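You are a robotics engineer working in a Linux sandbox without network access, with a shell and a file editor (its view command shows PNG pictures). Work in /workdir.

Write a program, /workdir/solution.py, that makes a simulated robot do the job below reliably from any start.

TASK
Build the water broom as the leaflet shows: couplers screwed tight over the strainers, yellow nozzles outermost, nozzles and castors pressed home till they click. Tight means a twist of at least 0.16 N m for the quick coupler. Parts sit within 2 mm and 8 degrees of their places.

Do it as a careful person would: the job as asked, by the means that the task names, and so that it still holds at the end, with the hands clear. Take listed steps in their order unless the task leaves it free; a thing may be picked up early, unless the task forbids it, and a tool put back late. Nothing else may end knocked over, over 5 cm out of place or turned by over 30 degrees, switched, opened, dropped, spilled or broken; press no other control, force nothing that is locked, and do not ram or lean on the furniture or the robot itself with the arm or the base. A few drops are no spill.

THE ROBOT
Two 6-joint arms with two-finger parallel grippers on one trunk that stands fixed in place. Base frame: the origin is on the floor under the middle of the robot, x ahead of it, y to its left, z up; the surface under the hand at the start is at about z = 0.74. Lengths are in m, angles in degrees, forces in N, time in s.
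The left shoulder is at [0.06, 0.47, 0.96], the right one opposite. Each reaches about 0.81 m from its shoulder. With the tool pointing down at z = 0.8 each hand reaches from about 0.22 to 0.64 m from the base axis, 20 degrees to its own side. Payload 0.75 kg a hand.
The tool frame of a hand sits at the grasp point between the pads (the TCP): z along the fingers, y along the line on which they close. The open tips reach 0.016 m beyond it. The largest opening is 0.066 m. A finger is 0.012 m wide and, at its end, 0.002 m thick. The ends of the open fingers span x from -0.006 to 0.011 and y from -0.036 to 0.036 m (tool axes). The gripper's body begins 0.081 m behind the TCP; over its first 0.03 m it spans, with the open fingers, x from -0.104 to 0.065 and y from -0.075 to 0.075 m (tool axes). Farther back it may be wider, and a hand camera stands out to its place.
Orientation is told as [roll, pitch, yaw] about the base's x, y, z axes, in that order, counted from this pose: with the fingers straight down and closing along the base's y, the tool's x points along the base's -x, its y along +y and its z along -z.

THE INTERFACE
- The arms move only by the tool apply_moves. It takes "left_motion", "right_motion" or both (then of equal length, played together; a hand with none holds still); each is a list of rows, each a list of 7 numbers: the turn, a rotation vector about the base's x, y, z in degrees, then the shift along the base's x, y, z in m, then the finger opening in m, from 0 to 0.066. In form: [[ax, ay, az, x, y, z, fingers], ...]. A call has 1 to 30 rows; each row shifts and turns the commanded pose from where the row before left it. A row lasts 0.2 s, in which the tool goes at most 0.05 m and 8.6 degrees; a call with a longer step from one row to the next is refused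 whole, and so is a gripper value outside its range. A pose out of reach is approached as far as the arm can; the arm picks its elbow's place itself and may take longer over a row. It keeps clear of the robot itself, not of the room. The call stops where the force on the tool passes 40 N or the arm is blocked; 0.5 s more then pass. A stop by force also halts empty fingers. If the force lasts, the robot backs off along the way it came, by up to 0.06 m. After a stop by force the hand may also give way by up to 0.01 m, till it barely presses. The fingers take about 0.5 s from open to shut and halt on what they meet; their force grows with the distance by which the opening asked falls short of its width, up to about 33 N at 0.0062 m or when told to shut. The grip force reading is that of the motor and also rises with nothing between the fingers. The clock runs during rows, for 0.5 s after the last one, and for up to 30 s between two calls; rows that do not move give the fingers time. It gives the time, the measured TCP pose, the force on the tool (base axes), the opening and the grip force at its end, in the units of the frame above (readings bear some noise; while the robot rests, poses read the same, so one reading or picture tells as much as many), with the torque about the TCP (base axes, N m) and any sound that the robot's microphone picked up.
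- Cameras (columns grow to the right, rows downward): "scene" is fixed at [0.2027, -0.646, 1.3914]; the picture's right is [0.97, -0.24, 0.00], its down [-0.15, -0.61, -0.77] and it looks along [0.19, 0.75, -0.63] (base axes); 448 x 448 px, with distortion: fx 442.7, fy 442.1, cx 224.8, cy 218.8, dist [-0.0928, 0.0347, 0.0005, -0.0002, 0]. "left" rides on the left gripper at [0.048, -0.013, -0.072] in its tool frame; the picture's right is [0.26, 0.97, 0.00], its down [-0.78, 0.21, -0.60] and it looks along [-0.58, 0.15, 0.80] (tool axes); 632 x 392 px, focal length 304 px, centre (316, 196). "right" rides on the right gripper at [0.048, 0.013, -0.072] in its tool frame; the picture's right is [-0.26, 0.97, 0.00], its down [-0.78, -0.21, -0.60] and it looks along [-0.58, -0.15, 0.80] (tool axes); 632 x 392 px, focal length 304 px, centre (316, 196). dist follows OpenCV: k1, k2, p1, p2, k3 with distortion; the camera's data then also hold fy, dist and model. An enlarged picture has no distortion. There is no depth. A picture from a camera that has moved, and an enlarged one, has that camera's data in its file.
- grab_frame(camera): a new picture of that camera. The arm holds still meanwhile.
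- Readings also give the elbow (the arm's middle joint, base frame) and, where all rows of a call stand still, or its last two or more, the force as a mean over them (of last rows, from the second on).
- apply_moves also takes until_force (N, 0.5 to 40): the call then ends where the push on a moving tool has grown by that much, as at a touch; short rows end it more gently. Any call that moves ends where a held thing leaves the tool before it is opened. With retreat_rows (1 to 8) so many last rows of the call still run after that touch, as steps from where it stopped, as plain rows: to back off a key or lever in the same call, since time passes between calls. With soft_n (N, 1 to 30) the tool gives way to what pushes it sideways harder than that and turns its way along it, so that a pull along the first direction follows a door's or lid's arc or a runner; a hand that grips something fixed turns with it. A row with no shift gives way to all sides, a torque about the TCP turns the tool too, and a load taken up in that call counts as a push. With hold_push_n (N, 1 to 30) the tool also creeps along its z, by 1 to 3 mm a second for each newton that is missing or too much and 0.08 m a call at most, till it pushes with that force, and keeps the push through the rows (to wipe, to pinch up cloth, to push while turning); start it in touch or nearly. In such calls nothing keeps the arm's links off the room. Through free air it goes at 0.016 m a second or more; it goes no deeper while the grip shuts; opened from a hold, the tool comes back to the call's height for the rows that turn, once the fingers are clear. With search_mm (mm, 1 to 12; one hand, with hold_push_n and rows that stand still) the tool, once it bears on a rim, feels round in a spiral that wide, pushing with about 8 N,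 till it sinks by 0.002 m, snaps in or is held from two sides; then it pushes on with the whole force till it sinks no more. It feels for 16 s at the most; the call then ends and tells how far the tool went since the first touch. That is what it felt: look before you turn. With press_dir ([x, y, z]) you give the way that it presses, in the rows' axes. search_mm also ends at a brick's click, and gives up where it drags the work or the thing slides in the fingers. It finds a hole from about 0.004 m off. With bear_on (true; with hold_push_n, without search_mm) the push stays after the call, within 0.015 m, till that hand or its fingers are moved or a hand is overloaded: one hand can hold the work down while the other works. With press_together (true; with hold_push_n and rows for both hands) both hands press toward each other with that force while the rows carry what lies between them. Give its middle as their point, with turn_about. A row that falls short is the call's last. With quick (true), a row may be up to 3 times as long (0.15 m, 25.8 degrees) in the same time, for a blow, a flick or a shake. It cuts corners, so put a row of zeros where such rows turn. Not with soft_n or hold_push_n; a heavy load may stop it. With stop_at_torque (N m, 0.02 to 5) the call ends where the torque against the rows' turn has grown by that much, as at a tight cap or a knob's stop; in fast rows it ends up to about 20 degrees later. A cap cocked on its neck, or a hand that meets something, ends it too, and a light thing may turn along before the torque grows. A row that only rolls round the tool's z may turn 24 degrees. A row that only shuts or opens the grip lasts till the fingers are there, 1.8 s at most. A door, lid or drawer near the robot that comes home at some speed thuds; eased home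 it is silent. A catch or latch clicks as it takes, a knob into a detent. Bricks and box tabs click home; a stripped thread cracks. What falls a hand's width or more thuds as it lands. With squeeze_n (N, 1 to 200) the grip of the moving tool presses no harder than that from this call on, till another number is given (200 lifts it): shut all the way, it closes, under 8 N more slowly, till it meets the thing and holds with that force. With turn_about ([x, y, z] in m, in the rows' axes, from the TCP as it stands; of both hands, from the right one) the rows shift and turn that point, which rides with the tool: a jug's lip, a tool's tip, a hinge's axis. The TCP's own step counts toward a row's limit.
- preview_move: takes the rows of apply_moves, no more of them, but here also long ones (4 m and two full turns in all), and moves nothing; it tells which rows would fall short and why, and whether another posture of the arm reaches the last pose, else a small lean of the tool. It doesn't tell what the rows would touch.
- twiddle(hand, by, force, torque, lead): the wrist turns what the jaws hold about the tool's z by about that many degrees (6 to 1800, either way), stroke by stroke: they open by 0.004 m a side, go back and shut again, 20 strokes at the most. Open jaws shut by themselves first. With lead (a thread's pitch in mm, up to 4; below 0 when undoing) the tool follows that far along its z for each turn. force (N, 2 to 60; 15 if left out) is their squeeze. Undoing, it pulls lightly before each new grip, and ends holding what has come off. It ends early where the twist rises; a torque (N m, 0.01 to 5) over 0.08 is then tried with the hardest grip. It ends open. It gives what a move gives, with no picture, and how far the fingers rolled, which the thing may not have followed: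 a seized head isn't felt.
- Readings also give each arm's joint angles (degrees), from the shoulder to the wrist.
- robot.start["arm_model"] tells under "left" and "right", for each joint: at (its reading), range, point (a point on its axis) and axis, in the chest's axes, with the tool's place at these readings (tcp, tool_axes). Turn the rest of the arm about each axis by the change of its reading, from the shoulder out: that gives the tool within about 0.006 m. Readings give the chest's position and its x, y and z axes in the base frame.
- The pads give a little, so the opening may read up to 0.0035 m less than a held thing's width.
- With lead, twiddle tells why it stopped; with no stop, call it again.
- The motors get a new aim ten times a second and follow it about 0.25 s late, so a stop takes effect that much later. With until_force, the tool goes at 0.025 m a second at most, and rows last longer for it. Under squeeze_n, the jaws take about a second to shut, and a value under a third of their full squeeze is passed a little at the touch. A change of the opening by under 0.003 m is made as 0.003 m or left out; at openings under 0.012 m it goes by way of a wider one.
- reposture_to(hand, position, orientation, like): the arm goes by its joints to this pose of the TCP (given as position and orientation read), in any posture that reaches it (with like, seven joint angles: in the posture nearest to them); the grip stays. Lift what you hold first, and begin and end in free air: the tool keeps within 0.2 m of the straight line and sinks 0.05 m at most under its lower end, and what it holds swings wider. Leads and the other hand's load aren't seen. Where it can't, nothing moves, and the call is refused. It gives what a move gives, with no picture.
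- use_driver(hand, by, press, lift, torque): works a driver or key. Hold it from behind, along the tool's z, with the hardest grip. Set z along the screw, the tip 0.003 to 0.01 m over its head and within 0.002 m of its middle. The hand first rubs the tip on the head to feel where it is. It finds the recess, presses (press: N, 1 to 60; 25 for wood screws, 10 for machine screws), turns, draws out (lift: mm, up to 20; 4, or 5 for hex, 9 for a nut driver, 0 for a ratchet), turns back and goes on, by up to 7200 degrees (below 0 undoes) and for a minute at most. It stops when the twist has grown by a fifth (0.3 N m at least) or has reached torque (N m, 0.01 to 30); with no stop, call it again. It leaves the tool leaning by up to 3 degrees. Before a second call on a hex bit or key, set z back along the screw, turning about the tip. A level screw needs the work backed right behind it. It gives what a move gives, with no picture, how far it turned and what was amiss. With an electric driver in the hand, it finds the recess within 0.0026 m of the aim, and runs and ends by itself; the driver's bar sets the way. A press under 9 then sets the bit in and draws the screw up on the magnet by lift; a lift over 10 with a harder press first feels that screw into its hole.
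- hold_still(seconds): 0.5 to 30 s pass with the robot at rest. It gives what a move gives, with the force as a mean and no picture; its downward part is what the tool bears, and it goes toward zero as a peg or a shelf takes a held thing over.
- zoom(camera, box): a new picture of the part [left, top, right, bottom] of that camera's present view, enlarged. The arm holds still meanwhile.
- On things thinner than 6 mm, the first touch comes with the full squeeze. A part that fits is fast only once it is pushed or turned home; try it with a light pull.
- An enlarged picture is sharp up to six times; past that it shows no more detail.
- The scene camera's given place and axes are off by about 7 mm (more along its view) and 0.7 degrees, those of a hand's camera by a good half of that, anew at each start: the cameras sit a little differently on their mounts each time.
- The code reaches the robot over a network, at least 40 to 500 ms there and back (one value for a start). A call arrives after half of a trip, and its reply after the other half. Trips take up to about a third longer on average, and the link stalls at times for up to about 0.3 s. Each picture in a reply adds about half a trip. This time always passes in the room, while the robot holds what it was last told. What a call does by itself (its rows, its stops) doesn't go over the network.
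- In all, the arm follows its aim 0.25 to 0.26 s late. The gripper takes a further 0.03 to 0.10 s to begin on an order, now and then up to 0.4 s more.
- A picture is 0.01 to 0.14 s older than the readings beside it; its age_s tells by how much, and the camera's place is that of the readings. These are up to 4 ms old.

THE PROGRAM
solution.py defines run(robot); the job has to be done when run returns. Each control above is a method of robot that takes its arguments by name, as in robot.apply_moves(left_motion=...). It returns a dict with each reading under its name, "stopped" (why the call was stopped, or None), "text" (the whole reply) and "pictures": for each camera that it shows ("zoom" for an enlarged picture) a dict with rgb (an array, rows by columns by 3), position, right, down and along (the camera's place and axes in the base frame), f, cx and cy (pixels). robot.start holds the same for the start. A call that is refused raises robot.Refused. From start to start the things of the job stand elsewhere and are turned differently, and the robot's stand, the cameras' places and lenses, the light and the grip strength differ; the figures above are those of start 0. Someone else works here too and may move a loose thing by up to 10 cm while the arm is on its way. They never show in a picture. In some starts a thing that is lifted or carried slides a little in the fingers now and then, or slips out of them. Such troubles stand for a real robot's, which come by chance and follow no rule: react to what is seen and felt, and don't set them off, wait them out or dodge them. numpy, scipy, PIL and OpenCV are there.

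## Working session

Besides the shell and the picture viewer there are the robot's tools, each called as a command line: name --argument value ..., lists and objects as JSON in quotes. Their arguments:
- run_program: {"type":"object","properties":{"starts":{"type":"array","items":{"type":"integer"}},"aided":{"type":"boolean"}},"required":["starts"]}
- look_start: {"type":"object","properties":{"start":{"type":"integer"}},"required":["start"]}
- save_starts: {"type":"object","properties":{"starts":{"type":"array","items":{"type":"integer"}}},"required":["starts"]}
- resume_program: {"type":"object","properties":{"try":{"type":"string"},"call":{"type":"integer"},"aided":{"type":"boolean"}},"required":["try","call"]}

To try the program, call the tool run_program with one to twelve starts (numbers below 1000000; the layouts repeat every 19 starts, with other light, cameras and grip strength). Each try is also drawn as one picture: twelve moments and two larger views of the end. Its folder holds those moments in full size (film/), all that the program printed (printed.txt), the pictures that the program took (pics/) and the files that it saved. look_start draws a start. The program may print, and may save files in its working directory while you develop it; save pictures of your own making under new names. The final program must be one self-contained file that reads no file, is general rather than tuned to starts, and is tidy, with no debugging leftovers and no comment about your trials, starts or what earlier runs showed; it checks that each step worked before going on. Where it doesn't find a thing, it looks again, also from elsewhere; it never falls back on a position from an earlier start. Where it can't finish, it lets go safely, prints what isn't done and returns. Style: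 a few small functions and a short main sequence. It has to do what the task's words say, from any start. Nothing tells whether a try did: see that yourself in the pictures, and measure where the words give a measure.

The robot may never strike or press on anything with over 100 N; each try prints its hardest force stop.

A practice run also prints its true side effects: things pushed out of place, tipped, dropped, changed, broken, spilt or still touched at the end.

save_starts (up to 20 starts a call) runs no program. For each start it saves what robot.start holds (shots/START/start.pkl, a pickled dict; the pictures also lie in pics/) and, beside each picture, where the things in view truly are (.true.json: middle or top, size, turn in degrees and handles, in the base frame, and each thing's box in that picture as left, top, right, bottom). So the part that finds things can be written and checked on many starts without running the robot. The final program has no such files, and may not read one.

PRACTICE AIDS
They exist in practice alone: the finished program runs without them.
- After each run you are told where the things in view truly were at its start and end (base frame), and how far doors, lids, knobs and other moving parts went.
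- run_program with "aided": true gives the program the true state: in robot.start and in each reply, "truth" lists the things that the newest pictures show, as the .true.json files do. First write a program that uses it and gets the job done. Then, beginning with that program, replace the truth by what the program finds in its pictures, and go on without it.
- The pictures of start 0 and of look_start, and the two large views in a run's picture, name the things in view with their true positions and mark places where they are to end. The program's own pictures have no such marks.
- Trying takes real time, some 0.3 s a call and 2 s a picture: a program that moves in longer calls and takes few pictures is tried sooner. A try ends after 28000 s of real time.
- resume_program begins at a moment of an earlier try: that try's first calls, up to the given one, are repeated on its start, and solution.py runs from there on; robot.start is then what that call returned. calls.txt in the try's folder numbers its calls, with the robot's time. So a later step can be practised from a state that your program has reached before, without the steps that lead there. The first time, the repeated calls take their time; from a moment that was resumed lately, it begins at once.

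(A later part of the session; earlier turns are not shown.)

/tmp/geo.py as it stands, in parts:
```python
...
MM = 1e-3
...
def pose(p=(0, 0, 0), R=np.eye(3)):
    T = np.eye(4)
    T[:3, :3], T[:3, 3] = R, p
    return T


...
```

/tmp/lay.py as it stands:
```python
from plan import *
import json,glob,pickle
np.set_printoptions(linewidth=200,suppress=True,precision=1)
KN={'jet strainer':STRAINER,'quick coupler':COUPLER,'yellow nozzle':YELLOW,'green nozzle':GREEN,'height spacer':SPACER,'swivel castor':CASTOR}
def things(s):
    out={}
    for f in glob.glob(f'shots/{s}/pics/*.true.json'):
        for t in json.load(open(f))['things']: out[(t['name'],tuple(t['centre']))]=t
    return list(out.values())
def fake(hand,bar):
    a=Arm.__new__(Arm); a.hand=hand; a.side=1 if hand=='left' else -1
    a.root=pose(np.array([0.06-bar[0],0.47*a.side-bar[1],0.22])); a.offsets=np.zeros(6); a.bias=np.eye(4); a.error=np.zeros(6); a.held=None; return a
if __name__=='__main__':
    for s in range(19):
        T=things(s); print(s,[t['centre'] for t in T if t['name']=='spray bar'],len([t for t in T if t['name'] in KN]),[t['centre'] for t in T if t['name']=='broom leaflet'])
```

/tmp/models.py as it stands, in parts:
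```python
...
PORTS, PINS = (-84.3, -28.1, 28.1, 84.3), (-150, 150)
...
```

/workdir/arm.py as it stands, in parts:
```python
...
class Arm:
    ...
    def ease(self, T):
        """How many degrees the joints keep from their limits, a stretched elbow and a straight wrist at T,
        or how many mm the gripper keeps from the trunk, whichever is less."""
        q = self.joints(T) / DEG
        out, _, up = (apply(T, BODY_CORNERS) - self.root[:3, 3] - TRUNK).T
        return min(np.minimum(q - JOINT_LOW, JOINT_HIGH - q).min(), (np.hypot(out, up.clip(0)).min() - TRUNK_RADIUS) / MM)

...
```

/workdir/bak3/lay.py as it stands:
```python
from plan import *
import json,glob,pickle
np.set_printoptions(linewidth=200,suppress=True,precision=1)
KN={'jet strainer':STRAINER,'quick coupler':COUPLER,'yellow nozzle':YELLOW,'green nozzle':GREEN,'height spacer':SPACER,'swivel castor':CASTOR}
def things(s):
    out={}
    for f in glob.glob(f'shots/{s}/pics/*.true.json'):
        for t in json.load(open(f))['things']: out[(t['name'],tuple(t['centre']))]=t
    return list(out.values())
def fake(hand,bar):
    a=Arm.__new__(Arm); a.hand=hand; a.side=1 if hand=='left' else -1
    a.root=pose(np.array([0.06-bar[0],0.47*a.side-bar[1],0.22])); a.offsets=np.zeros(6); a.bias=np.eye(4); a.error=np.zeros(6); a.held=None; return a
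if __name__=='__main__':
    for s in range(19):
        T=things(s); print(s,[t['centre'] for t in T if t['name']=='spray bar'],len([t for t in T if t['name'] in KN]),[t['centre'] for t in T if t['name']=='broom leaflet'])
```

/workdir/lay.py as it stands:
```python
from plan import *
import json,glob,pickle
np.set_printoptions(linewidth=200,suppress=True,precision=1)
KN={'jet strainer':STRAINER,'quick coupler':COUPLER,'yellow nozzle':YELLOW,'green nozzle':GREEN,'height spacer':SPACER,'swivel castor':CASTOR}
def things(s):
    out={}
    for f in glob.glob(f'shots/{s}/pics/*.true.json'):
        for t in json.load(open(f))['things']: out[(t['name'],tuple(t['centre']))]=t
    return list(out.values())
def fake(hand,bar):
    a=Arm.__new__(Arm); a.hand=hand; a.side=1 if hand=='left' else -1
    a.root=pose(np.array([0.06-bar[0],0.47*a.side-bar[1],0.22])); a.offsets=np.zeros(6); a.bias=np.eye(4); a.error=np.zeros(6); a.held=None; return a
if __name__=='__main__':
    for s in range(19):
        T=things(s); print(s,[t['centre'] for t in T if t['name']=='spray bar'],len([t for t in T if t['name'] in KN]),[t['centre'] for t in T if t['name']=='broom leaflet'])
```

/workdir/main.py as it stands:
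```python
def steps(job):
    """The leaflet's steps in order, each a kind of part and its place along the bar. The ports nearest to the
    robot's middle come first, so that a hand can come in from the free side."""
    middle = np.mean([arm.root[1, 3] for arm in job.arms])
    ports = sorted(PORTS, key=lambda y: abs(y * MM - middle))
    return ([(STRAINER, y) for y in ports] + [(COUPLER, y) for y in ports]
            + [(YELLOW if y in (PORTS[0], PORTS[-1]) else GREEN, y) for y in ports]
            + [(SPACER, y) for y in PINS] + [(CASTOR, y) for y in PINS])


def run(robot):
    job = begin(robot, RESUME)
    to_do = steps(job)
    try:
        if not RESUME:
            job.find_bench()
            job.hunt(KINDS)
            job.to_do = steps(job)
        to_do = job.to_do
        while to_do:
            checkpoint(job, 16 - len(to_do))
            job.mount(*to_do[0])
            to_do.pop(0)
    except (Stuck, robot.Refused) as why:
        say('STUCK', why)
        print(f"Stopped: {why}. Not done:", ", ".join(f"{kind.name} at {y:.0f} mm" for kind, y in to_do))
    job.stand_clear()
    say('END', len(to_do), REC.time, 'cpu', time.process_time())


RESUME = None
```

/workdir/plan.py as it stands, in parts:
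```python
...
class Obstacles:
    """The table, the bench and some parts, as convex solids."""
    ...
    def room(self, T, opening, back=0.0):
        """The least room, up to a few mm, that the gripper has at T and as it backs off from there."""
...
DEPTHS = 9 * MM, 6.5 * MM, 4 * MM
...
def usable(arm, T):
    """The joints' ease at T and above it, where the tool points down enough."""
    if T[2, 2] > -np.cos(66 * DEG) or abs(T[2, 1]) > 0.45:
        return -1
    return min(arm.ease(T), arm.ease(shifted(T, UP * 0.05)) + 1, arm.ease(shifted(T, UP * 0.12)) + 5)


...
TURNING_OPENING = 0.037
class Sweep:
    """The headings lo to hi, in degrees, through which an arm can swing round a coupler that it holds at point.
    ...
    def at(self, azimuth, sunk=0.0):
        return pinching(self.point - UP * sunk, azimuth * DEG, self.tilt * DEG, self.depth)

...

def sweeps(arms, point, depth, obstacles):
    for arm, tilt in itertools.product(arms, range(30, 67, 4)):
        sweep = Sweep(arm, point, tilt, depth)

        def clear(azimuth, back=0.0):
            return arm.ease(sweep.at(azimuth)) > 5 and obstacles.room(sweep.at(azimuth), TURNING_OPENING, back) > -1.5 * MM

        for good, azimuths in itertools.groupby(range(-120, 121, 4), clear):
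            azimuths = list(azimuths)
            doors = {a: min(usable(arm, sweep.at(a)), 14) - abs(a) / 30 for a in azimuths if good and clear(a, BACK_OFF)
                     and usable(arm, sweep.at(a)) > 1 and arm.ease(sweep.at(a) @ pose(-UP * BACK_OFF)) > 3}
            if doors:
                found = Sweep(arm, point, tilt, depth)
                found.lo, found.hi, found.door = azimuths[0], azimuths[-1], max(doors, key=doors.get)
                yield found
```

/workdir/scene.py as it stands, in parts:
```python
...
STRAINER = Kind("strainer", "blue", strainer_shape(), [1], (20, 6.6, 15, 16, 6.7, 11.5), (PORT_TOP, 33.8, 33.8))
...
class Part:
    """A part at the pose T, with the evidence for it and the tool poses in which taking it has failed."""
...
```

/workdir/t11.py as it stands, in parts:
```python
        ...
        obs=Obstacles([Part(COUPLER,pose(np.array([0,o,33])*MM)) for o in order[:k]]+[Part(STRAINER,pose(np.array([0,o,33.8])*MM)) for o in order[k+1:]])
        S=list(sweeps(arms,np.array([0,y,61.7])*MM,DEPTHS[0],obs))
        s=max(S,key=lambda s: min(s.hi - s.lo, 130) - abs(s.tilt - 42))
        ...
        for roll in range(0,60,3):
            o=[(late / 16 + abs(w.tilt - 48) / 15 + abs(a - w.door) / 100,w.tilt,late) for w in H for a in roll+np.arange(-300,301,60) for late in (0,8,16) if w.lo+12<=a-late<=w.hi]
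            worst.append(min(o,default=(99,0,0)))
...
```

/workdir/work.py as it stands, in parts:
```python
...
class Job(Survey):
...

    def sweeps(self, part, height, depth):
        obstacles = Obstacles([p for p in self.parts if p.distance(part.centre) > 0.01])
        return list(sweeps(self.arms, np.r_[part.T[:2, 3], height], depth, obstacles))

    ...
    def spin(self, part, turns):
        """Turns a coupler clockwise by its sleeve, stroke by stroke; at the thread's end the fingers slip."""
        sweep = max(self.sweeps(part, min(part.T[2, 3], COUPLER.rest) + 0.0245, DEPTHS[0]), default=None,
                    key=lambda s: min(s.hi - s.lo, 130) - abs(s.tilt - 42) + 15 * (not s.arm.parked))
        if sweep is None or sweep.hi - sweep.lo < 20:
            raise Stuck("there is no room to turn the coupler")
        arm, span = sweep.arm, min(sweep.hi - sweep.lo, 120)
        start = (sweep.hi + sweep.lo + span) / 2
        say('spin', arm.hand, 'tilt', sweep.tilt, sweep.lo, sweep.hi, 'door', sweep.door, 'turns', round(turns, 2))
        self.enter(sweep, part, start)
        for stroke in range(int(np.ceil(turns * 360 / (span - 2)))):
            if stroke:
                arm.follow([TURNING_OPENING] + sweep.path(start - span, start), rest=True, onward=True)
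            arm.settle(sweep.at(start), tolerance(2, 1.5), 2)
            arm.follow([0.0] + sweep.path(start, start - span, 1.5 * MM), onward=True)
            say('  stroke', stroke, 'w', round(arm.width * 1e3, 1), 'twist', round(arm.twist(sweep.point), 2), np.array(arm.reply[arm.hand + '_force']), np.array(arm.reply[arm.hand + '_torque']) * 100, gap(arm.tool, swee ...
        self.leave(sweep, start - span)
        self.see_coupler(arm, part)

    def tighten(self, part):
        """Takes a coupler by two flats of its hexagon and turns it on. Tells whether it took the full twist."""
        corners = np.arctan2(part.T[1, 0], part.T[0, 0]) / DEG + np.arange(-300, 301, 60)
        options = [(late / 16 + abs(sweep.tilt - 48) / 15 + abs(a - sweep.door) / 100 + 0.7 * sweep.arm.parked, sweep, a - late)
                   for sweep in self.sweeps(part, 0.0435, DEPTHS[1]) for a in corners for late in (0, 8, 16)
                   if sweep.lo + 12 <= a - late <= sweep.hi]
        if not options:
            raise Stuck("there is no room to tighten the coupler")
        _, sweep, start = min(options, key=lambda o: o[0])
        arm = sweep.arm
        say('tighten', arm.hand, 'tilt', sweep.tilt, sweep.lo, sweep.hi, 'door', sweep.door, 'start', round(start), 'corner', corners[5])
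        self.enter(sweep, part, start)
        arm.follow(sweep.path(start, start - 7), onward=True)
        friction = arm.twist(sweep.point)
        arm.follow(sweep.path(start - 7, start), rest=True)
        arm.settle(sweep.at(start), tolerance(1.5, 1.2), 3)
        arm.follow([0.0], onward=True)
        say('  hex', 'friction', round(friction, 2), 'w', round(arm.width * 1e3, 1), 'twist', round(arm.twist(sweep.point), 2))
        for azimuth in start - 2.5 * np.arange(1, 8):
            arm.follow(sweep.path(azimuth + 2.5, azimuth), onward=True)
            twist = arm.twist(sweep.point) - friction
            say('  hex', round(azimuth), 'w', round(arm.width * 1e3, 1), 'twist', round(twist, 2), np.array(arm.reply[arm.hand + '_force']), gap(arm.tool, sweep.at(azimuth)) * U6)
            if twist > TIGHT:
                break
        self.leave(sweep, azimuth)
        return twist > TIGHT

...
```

```bash
cd /workdir && export OMP_NUM_THREADS=1 OPENBLAS_NUM_THREADS=1 && cat > t12.py <<'E'
from lay import *
for bx,by,y in ((0.602,-0.005,28.1),(0.602,0.045,-28.1),(0.602,0.095,-84.3)):
    arms=[fake(h,(bx,by)) for h in ('left','right')]
    obs=Obstacles([Part(STRAINER,pose(np.array([0,o,33.8])*MM)) for o in PORTS if o!=y])
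    print(bx,by,y,[(s.arm.hand[0],s.tilt,s.lo,s.hi,s.door) for s in sweeps(arms,np.array([0,y,43.5])*MM,DEPTHS[1],obs)])
    for arm in arms:
      for tilt in (42,46,50,54,58,62):
        s=Sweep(arm,np.array([0,y,43.5])*MM,tilt,DEPTHS[1]); A=np.arange(8,80,8)*-arm.side
        print(arm.hand,tilt,[(round(arm.ease(s.at(a))),round(usable(arm,s.at(a))),round(obs.room(s.at(a),0.037)*1e3)) for a in A])
E
python3 t12.py; grep -n "BARS\|0.602" *.py | head
```

```text
0.602 -0.005 28.1 [('l', 38, -44, -32, -36), ('l', 42, -56, -24, -36), ('l', 46, -60, -20, -36), ('l', 50, -64, -48, -52), ('l', 50, -32, -16, -28), ('l', 54, -64, -60, -60), ('l', 54, -28, -16, -24), ('l', 58, -28, -16, -24), ('l', 62, -32, -16, -28)]
left 42 [(0, -1, 0), (3, 3, 0), (6, 6, 0), (7, 7, 0), (7, 7, 0), (7, 7, 0), (6, 6, 0), (3, 3, 1), (-1, -3, 1)]
left 46 [(1, 1, 0), (5, 5, 0), (7, 7, 0), (8, 8, 0), (9, 9, 0), (8, 8, 0), (7, 7, 0), (5, 5, 0), (1, 1, 0)]
left 50 [(2, 2, 0), (6, 6, 0), (8, 8, 0), (6, 6, 0), (3, 3, -1), (7, 7, -1), (8, 8, 0), (5, 5, 0), (2, 2, 0)]
left 54 [(3, 3, 0), (6, 6, 0), (8, 8, 0), (3, 3, 0), (-4, -4, -3), (4, 4, -3), (8, 8, -2), (6, 6, 0), (2, 2, -1)]
left 58 [(3, 3, 0), (6, 6, 0), (8, 8, 0), (3, 3, 0), (-1, -4, -4), (4, 4, -6), (8, 8, -3), (6, 6, -3), (2, 2, -8)]
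left 62 [(2, 2, 1), (6, 6, 1), (8, 8, 1), (8, 6, 1), (-5, -5, -4), (8, 7, -6), (8, 8, -6), (5, 5, -6), (2, 2, -14)]
right 42 [(-27, -27, 0), (-27, -27, 0), (-14, -22, 0), (-6, -12, 0), (-3, -7, 0), (-4, -9, 0), (-8, -19, 0), (-21, -22, 1), (-27, -27, 1)]
right 46 [(-27, -27, 0), (-14, -22, 0), (-3, -4, 0), (0, 0, 0), (1, 1, 0), (0, 0, 0), (-1, -1, 0), (-7, -9, 0), (-27, -27, -1)]
right 50 [(-27, -27, 0), (-5, -5, 0), (-1, -1, 0), (1, 1, 0), (2, 2, -1), (2, 2, -1), (1, 1, 0), (-2, -2, 0), (-11, -12, -3)]
right 54 [(-15, -15, 0), (-3, -3, 0), (0, 0, 0), (2, 2, 0), (3, 3, -3), (3, 3, -3), (2, 2, -2), (-1, -1, 0), (-6, -6, -5)]
right 58 [(-9, -9, 0), (-3, -3, 0), (1, 1, 0), (3, 3, 0), (-2, -2, -4), (1, 1, -6), (2, 2, -3), (0, 0, -3), (-5, -5, -8)]
right 62 [(-9, -9, 1), (-3, -3, 1), (1, 1, 1), (3, 3, 1), (-1, -2, -4), (2, 2, -6), (2, 2, -6), (0, 0, -6), (-5, -5, -14)]
0.602 0.045 -28.1 [('l', 42, -52, -28, -36), ('l', 46, -56, -20, -36), ('l', 50, -60, -44, -48), ('l', 50, -32, -20, -28), ('l', 54, -64, -60, -60), ('l', 54, -28, -16, -28), ('l', 58, -28, -16, -28), ('l', 62, -32, -20, -28)]
left 42 [(-3, -6, 0), (2, 2, 0), (5, 5, 0), (6, 6, 0), (6, 6, 0), (6, 6, 0), (5, 5, 0), (2, 2, 1), (-3, -7, 1)]
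left 46 [(0, 0, 0), (4, 4, 0), (6, 6, 0), (7, 7, 0), (8, 8, 0), (7, 7, 0), (6, 6, 0), (4, 4, 0), (0, 0, -1)]
left 50 [(1, 1, 0), (5, 5, 0), (7, 7, 0), (7, 7, 0), (4, 4, -1), (8, 8, -1), (7, 7, 0), (5, 5, 0), (1, 1, -3)]
left 54 [(2, 2, 0), (5, 5, 0), (7, 7, 0), (3, 3, 0), (-3, -3, -3), (3, 3, -3), (7, 7, -2), (5, 5, 0), (2, 2, -5)]
left 58 [(2, 2, 0), (5, 5, 0), (7, 7, 0), (3, 3, 0), (-6, -6, -4), (4, 4, -6), (7, 7, -3), (5, 5, -3), (2, 2, -8)]
left 62 [(1, 1, 1), (5, 5, 1), (7, 7, 1), (7, 6, 1), (-7, -7, -4), (7, 6, -6), (7, 7, -6), (5, 5, -6), (1, 1, -14)]
right 42 [(-27, -27, 0), (-27, -27, 0), (-8, -16, 0), (-2, -5, 0), (-1, -2, 0), (-1, -3, 0), (-4, -9, 0), (-13, -22, 1), (-27, -27, 1)]
right 46 [(-27, -27, 0), (-8, -12, 0), (-1, -1, 0), (1, 1, 0), (2, 2, 0), (2, 2, 0), (0, 0, 0), (-3, -4, 0), (-17, -22, 0)]
right 50 [(-17, -22, 0), (-3, -3, 0), (1, 1, 0), (3, 3, 0), (3, 3, -1), (3, 3, -1), (2, 2, 0), (-1, -1, 0), (-7, -7, 0)]
right 54 [(-8, -8, 0), (-2, -2, 0), (2, 2, 0), (3, 3, 0), (3, 3, -3), (4, 4, -3), (3, 3, -2), (0, 0, 0), (-4, -4, -1)]
right 58 [(-7, -7, 0), (-1, -1, 0), (2, 2, 0), (4, 4, 0), (-3, -3, -4), (1, 1, -6), (3, 3, -3), (1, 1, -3), (-4, -4, -8)]
right 62 [(-6, -6, 1), (-1, -1, 1), (2, 2, 1), (4, 4, 1), (0, -2, -4), (3, 2, -6), (3, 3, -6), (0, 0, -6), (-4, -4, -14)]
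0.602 0.095 -84.3 [('l', 42, -44, -36, -36), ('l', 46, -56, -28, -36), ('l', 50, -60, -44, -48), ('l', 50, -36, -24, -32), ('l', 54, -60, -60, -60), ('l', 54, -28, -20, -28), ('l', 58, -28, -20, -28), ('l', 62, -32, -20, -28)]
left 42 [(-7, -15, 0), (1, 1, 0), (3, 3, 0), (5, 5, 0), (5, 5, 0), (5, 5, 0), (3, 3, 0), (1, 1, 1), (-6, -13, 1)]
left 46 [(-2, -2, 0), (2, 2, 0), (5, 5, 0), (6, 6, 0), (7, 7, 0), (6, 6, 0), (5, 5, 0), (3, 3, 0), (-1, -1, -1)]
left 50 [(0, 0, 0), (3, 3, 0), (6, 6, 0), (7, 7, 0), (5, 5, -1), (7, 7, -1), (6, 6, 0), (4, 4, 0), (0, 0, -3)]
left 54 [(0, 0, 0), (4, 4, 0), (6, 6, 0), (4, 4, 0), (-2, -2, -3), (3, 3, -3), (7, 7, -2), (4, 4, 0), (1, 1, -5)]
left 58 [(0, 0, 0), (4, 4, 0), (6, 6, 0), (4, 4, 0), (-3, -3, -4), (3, 3, -6), (7, 7, -3), (4, 4, -3), (1, 1, -8)]
left 62 [(0, 0, 1), (4, 4, 1), (6, 6, 1), (7, 6, 1), (-6, -6, -4), (7, 5, -6), (6, 6, -6), (4, 4, -6), (0, 0, -14)]
right 42 [(-27, -27, 0), (-13, -22, 0), (-3, -7, 0), (0, 0, 0), (1, 1, 0), (1, 1, -2), (-1, -4, 0), (-8, -18, 1), (-27, -27, 1)]
right 46 [(-23, -23, 0), (-3, -4, 0), (0, 0, 0), (2, 2, 0), (3, 3, -1), (3, 3, -5), (1, 1, -1), (-2, -2, 0), (-11, -22, 1)]
right 50 [(-10, -10, 0), (-1, -1, 0), (2, 2, 0), (4, 4, 0), (5, 5, 0), (4, 4, -7), (3, 3, -3), (0, 0, -3), (-4, -4, -2)]
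right 54 [(-6, -6, 0), (0, 0, 0), (3, 3, 0), (5, 5, 0), (1, 1, -1), (4, 4, -8), (4, 4, -4), (1, 1, -6), (-3, -3, -4)]
right 58 [(-5, -5, 0), (0, 0, 0), (3, 3, 0), (5, 5, 0), (-4, -4, -1), (1, 1, -8), (4, 4, -4), (1, 1, -6), (-3, -3, -5)]
right 62 [(-5, -5, 1), (0, 0, 1), (3, 3, 1), (5, 5, 1), (1, -2, -1), (4, 3, -7), (4, 4, -4), (1, 1, -6), (-3, -3, -5)]
t11.py:3:for bx,by in ((0.552,-0.005),(0.552,0.045),(0.552,0.095),(0.552,0.145),(0.602,-0.005),(0.602,0.045),(0.602,0.095),(0.602,0.145)):
t12.py:2:for bx,by,y in ((0.602,-0.005,28.1),(0.602,0.045,-28.1),(0.602,0.095,-84.3)):
t5.py:4:BARS={0:(.552,-.005),1:(.552,.095),2:(.552,.045),3:(.552,-.005),4:(.552,-.005),5:(.552,.145),6:(.602,.045),7:(.552,-.005),8:(.552,.145),9:(.552,.095)}
t6.py:5:BARS={0:(.552,-.005),1:(.552,.095),2:(.552,.045),3:(.552,-.005),4:(.552,-.005),5:(.552,.145),6:(.602,.045),7:(.552,-.005),8:(.552,.145),9:(.552,.095)}
t6.py:9:    L=load(f'009_start{s}'); truth=L[0][2]['truth']; B=pose((*BARS[s],0.74)); i=-1
t7.py:5:BARS={0:(.552,-.005),1:(.552,.095),2:(.552,.045),3:(.552,-.005),4:(.552,-.005),5:(.552,.145),6:(.602,.045),7:(.552,-.005),8:(.552,.145),9:(.552,.095)}
t7.py:9:    L=load(f'009_start{s}'); truth=L[0][2]['truth']; B=pose((BARS[s][0]-0.0022,BARS[s][1],0.74)); i=-1
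```

```bash
cd /workdir && export OMP_NUM_THREADS=1 OPENBLAS_NUM_THREADS=1 && python3 - <<'E'
s=open('plan.py').read()
s=s.replace('''def sweeps(arms, point, depth, obstacles):''','''def sweeps(arms, point, depth, ease, obstacles):''')
s=s.replace('''            return arm.ease(sweep.at(azimuth)) > 5 and obstacles.room(sweep.at(azimuth), TURNING_OPENING, back) > -1.5 * MM''','''            T = sweep.at(azimuth)
            return arm.ease(T) > ease and obstacles.room(T, TURNING_OPENING, back) > -1.5 * MM''')
open('plan.py','w').write(s)
s=open('work.py').read()
s=s.replace('''    def sweeps(self, part, height, depth):''','''    def sweeps(self, part, height, depth, ease):''')
s=s.replace("height], depth, obstacles))","height], depth, ease, obstacles))")
s=s.replace("+ 0.0245, DEPTHS[0]), default","+ 0.0245, DEPTHS[0], 4.5), default")
s=s.replace('''        options = [(late / 16 + abs(sweep.tilt - 48) / 15 + abs(a - sweep.door) / 100 + 0.7 * sweep.arm.parked, sweep, a - late)
                   for sweep in self.sweeps(part, 0.0435, DEPTHS[1]) for a in corners for late in (0, 8, 16)
                   if sweep.lo + 12 <= a - late <= sweep.hi]''','''        options = [(late / 16 + abs(s.tilt - 48) / 15 + abs(a - s.door) / 100 + 0.7 * s.arm.parked
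                    - min(s.arm.ease(s.at(a - late - 6)), 10) / 5, s, a - late)
                   for s in self.sweeps(part, 0.0435, DEPTHS[1], 2) for a in corners for late in (0, 6, 12, 18, 24)
                   if s.lo + 10 <= a - late <= s.hi]''')
open('work.py','w').write(s)
s=open('t11.py').read()
s=s.replace("DEPTHS[0],obs","DEPTHS[0],4.5,obs").replace("DEPTHS[1],obs","DEPTHS[1],2,obs").replace("(0,8,16) if w.lo+12","(0,6,12,18,24) if w.lo+10").replace("(0.552,-0.005),(0.552,0.045),(0.552,0.095),(0.552,0.145),","")
open('t11.py','w').write(s)
E
python3 t11.py | grep -v castor; ./mk.sh main.py
```

```text
0.602 -0.005 28.1 left 46 -64 -12 -36 hex worst [ 0.8 50.   6. ] 0.6
0.602 -0.005 -28.1 right 46 8 68 32 hex worst [ 0.3 50.   0. ] 0.7
0.602 -0.005 84.3 left 42 -80 8 -16 hex worst [ 0.8 38.   0. ] 0.8
0.602 -0.005 -84.3 right 42 -12 80 12 hex worst [ 1. 38.  0.] 0.9
0.602 0.045 -28.1 left 46 -64 -16 -36 hex worst [ 1.1 50.  12. ] 0.7
0.602 0.045 -84.3 right 42 8 68 36 hex worst [ 0.9 38.   0. ] 0.6
0.602 0.045 28.1 left 46 -80 8 -16 hex worst [ 0.4 46.   0. ] 0.9
0.602 0.045 84.3 left 42 -88 24 0 hex worst [ 0.8 50.   6. ] 1.1
0.602 0.095 -84.3 left 50 -64 -16 -32 hex worst [ 1.4 54.  12. ] 0.7
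0.602 0.095 -28.1 left 42 -76 4 -24 hex worst [ 0.4 46.   0. ] 1.0
0.602 0.095 28.1 left 42 -88 24 0 hex worst [ 0.7 42.   0. ] 1.2
0.602 0.095 84.3 left 38 -96 40 0 hex worst [ 0.9 38.   0. ] 1.3
0.602 0.145 -84.3 left 42 -76 0 -32 hex worst [ 0.3 50.   0. ] 0.9
0.602 0.145 -28.1 left 42 -88 20 0 hex worst [ 0.7 46.   6. ] 1.2
0.602 0.145 28.1 left 38 -96 36 0 hex worst [ 0.9 38.   0. ] 1.3
0.602 0.145 84.3 left 38 -100 52 0 hex worst [ 0.8 50.   6. ] 1.3
```

run_program --starts '[4,1,6,12]' --aided true

```text
start 4: the program ran to its end; ended at 750 s after 368 calls; force stops 0; side effects: none; picture: runs/025_start4/film.png
truly, at the start (base frame, m): jet strainer middle [0.301, -0.059, 0.75], turned 33.0 degrees; jet strainer middle [0.501, 0.019, 0.75], turned -61.0 degrees; jet strainer middle [0.475, 0.235, 0.75], turned 33.0 degrees; jet strainer middle [0.492, -0.268, 0.75], turned -134.0 degrees; height spacer middle [0.497, 0.097, 0.747], turned 172.0 degrees; height spacer middle [0.337, -0.187, 0.747], turned -93.0 degrees; quick coupler middle [0.339, -0.237, 0.753], turned -176.0 degrees; quick coupler middle [0.351, 0.213, 0.753], turned -10.0 degrees; quick coupler middle [0.3, -0.15, 0.753], turned -68.0 degrees; quick coupler middle [0.486, 0.148, 0.753], turned 171.0 degrees; yellow nozzle middle [0.351, 0.114, 0.75], turned 21.0 degrees; green nozzle middle [0.345, 0.067, 0.75], turned -62.0 degrees; green nozzle middle [0.349, 0.016, 0.75], turned 127.0 degrees; yellow nozzle middle [0.565, -0.226, 0.75], turned -162.0 degrees; swivel castor middle [0.436, -0.003, 0.752], turned -57.0 degrees; swivel castor middle [0.391, -0.137, 0.769], turned 68.0 degrees
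truly, at the end (base frame, m): jet strainer middle [0.549, -0.089, 0.785], turned -67.0 degrees; jet strainer middle [0.55, 0.079, 0.785], turned -53.0 degrees; jet strainer middle [0.549, -0.033, 0.785], turned -170.0 degrees; height spacer middle [0.497, 0.097, 0.747], turned 172.0 degrees; height spacer middle [0.337, -0.187, 0.747], turned -93.0 degrees; quick coupler middle [0.55, 0.024, 0.792], turned -119.0 degrees; quick coupler middle [0.351, 0.213, 0.753], turned -10.0 degrees; quick coupler middle [0.3, -0.15, 0.753], turned -68.0 degrees; quick coupler middle [0.486, 0.148, 0.753], turned 171.0 degrees; yellow nozzle middle [0.351, 0.114, 0.75], turned 21.0 degrees; green nozzle middle [0.345, 0.067, 0.75], turned -62.0 degrees; green nozzle middle [0.349, 0.016, 0.75], turned 127.0 degrees; swivel castor middle [0.436, -0.003, 0.752], turned -57.0 degrees; swivel castor middle [0.391, -0.137, 0.769], turned 68.0 degrees; scrap dish middle [0.385, 0.38, 0.752], turned -90.0 degrees; new piston middle [0.545, 0.395, 0.79], turned -90.0 degrees
Stopped: the coupler could not be screwed tight. Not done: coupler at 28 mm, coupler at -28 mm, coupler at 84 mm, coupler at -84 mm, green nozzle at 28 mm, green nozzle at -28 mm, yellow nozzle at 84 mm, yellow nozzle at -84 mm, spacer at -150 mm, spacer at 150 mm, castor at -150 mm, castor at 150 mm

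start 1: the program ran to its end; ended at 746 s after 376 calls; force stops 0; side effects: none; picture: runs/025_start1/film.png
truly, at the start (base frame, m): jet strainer middle [0.36, 0.205, 0.75], turned 150.0 degrees; jet strainer middle [0.507, 0.128, 0.75], turned -9.0 degrees; jet strainer middle [0.303, 0.098, 0.75], turned -129.0 degrees; jet strainer middle [0.487, -0.025, 0.75], turned 104.0 degrees; height spacer middle [0.296, 0.306, 0.747], turned 7.0 degrees; height spacer middle [0.354, -0.116, 0.747], turned 57.0 degrees; quick coupler middle [0.512, 0.351, 0.753], turned -46.0 degrees; quick coupler middle [0.49, 0.181, 0.753], turned 132.0 degrees; quick coupler middle [0.389, 0.024, 0.77], turned -136.0 degrees; quick coupler middle [0.523, -0.153, 0.753], turned -58.0 degrees; yellow nozzle middle [0.289, 0.256, 0.75], turned 89.0 degrees; green nozzle middle [0.507, 0.427, 0.75], turned 141.0 degrees; green nozzle middle [0.318, 0.045, 0.75], turned 75.0 degrees; yellow nozzle middle [0.479, -0.087, 0.75], turned 130.0 degrees; swivel castor middle [0.427, 0.203, 0.769], turned 65.0 degrees; swivel castor middle [0.418, 0.108, 0.76], turned -6.0 degrees
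truly, at the end (base frame, m): jet strainer middle [0.55, 0.179, 0.785], turned -93.0 degrees; jet strainer middle [0.55, 0.068, 0.785], turned -60.0 degrees; height spacer middle [0.296, 0.306, 0.747], turned 7.0 degrees; height spacer middle [0.354, -0.116, 0.747], turned 57.0 degrees; quick coupler middle [0.55, 0.012, 0.792], turned 131.0 degrees; quick coupler middle [0.49, 0.181, 0.753], turned 132.0 degrees; quick coupler middle [0.389, 0.024, 0.77], turned -136.0 degrees; quick coupler middle [0.523, -0.153, 0.753], turned -58.0 degrees; yellow nozzle middle [0.289, 0.256, 0.75], turned 89.0 degrees; green nozzle middle [0.507, 0.427, 0.75], turned 141.0 degrees; green nozzle middle [0.318, 0.045, 0.75], turned 75.0 degrees; yellow nozzle middle [0.479, -0.087, 0.75], turned 130.0 degrees; swivel castor middle [0.427, 0.203, 0.769], turned 65.0 degrees; swivel castor middle [0.418, 0.108, 0.76], turned -6.0 degrees; scrap dish middle [0.385, 0.48, 0.752], turned -90.0 degrees; adjusting knob middle [0.505, 0.63, 0.853], turned -90.0 degrees
Stopped: the coupler could not be screwed tight. Not done: coupler at -84 mm, coupler at -28 mm, coupler at 28 mm, coupler at 84 mm, yellow nozzle at -84 mm, green nozzle at -28 mm, green nozzle at 28 mm, yellow nozzle at 84 mm, spacer at -150 mm, spacer at 150 mm, castor at -150 mm, castor at 150 mm

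start 6: the program ran to its end; ended at 417 s after 209 calls; force stops 0; side effects: none; picture: runs/025_start6/film.png
truly, at the start (base frame, m): jet strainer middle [0.333, 0.038, 0.75], turned -27.0 degrees; jet strainer middle [0.544, -0.022, 0.75], turned 126.0 degrees; jet strainer middle [0.553, -0.169, 0.75], turned 155.0 degrees; jet strainer middle [0.344, 0.14, 0.75], turned -40.0 degrees; height spacer middle [0.385, 0.082, 0.747], turned 28.0 degrees; height spacer middle [0.496, 0.128, 0.764], turned 138.0 degrees; quick coupler middle [0.343, 0.23, 0.753], turned 144.0 degrees; quick coupler middle [0.398, 0.137, 0.753], turned -81.0 degrees; quick coupler middle [0.532, 0.043, 0.753], turned 51.0 degrees; quick coupler middle [0.463, 0.034, 0.753], turned -43.0 degrees; yellow nozzle middle [0.353, -0.025, 0.75], turned 35.0 degrees; green nozzle middle [0.615, 0.36, 0.75], turned -34.0 degrees; green nozzle middle [0.598, -0.201, 0.75], turned -171.0 degrees; yellow nozzle middle [0.547, 0.129, 0.75], turned -122.0 degrees; swivel castor middle [0.535, 0.21, 0.758], turned -54.0 degrees; swivel castor middle [0.397, -0.217, 0.752], turned 86.0 degrees
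truly, at the end (base frame, m): jet strainer middle [0.6, -0.039, 0.785], turned -93.0 degrees; jet strainer middle [0.55, -0.013, 0.75], turned -134.0 degrees; jet strainer middle [0.6, 0.072, 0.785], turned 166.0 degrees; jet strainer middle [0.6, 0.017, 0.785], turned -89.0 degrees; height spacer middle [0.385, 0.082, 0.747], turned 28.0 degrees; height spacer middle [0.496, 0.128, 0.764], turned 138.0 degrees; quick coupler middle [0.343, 0.23, 0.753], turned 144.0 degrees; quick coupler middle [0.398, 0.137, 0.753], turned -81.0 degrees; quick coupler middle [0.465, -0.075, 0.775], turned 180.0 degrees; quick coupler middle [0.463, 0.034, 0.753], turned -43.0 degrees; yellow nozzle middle [0.353, -0.025, 0.75], turned 35.0 degrees; green nozzle middle [0.615, 0.36, 0.75], turned -34.0 degrees; green nozzle middle [0.598, -0.201, 0.75], turned -171.0 degrees; yellow nozzle middle [0.547, 0.129, 0.75], turned -122.0 degrees; swivel castor middle [0.535, 0.21, 0.758], turned -54.0 degrees; swivel castor middle [0.397, -0.217, 0.752], turned 86.0 degrees
the fingers did not get hold of the strainer; trying again
the strainer is no longer where it was; trying again
the fingers did not get hold of the strainer; trying again
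the strainer is no longer where it was; trying again
the fingers did not get hold of the strainer; trying again
the fingers did not get hold of the strainer; trying again
the strainer lies otherwise than it was seen; trying again
no strainer was found that can be taken; trying again
no strainer was found that can be taken; trying again
no strainer was found that can be taken; trying again
no strainer was found that can be taken; trying again
no strainer was found that can be taken; trying again
no strainer was found that can be taken; trying again
no strainer was found that can be taken; trying again
no strainer was found that can be taken; trying again
Stopped: a strainer could not be fitted. Not done: strainer at 84 mm, coupler at -28 mm, coupler at -84 mm, coupler at 28 mm, coupler at 84 mm, green nozzle at -28 mm, yellow nozzle at -84 mm, green nozzle at 28 mm, yellow nozzle at 84 mm, spacer at -150 mm, spacer at 150 mm, castor at -150 mm, castor at 150 mm

start 12: the program ran to its end; ended at 855 s after 423 calls; force stops 0; side effects: none; picture: runs/025_start12/film.png
truly, at the start (base frame, m): jet strainer middle [0.506, 0.077, 0.75], turned -165.0 degrees; jet strainer middle [0.499, 0.167, 0.75], turned 143.0 degrees; jet strainer middle [0.406, 0.058, 0.75], turned 118.0 degrees; jet strainer middle [0.454, 0.019, 0.75], turned -13.0 degrees; height spacer middle [0.353, 0.294, 0.747], turned 23.0 degrees; height spacer middle [0.418, -0.073, 0.764], turned -65.0 degrees; quick coupler middle [0.318, 0.021, 0.753], turned -7.0 degrees; quick coupler middle [0.472, 0.29, 0.753], turned 4.0 degrees; quick coupler middle [0.313, -0.147, 0.753], turned 30.0 degrees; quick coupler middle [0.478, -0.213, 0.753], turned -99.0 degrees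; yellow nozzle middle [0.299, 0.099, 0.75], turned 65.0 degrees; green nozzle middle [0.354, 0.086, 0.75], turned -105.0 degrees; green nozzle middle [0.54, -0.195, 0.75], turned -93.0 degrees; yellow nozzle middle [0.445, 0.06, 0.75], turned -97.0 degrees; swivel castor middle [0.294, 0.199, 0.752], turned 172.0 degrees; swivel castor middle [0.308, -0.082, 0.752], turned -27.0 degrees
truly, at the end (base frame, m): jet strainer middle [0.55, 0.13, 0.785], turned 129.0 degrees; jet strainer middle [0.55, -0.038, 0.785], turned 113.0 degrees; jet strainer middle [0.55, 0.074, 0.785], turned 88.0 degrees; height spacer middle [0.418, -0.073, 0.764], turned -65.0 degrees; quick coupler middle [0.318, 0.021, 0.753], turned -7.0 degrees; quick coupler middle [0.313, -0.147, 0.753], turned 30.0 degrees; quick coupler middle [0.55, 0.018, 0.792], turned -158.0 degrees; yellow nozzle middle [0.299, 0.099, 0.75], turned 65.0 degrees; green nozzle middle [0.354, 0.086, 0.75], turned -105.0 degrees; green nozzle middle [0.54, -0.195, 0.75], turned -93.0 degrees; yellow nozzle middle [0.445, 0.06, 0.75], turned -97.0 degrees; swivel castor middle [0.308, -0.082, 0.752], turned -27.0 degrees; scrap dish middle [0.385, 0.43, 0.752], turned -90.0 degrees; new piston middle [0.545, 0.445, 0.79], turned -90.0 degrees
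Stopped: the coupler could not be screwed tight. Not done: coupler at -28 mm, coupler at -84 mm, coupler at 28 mm, coupler at 84 mm, green nozzle at -28 mm, yellow nozzle at -84 mm, green nozzle at 28 mm, yellow nozzle at 84 mm, spacer at -150 mm, spacer at 150 mm, castor at -150 mm, castor at 150 mm
```

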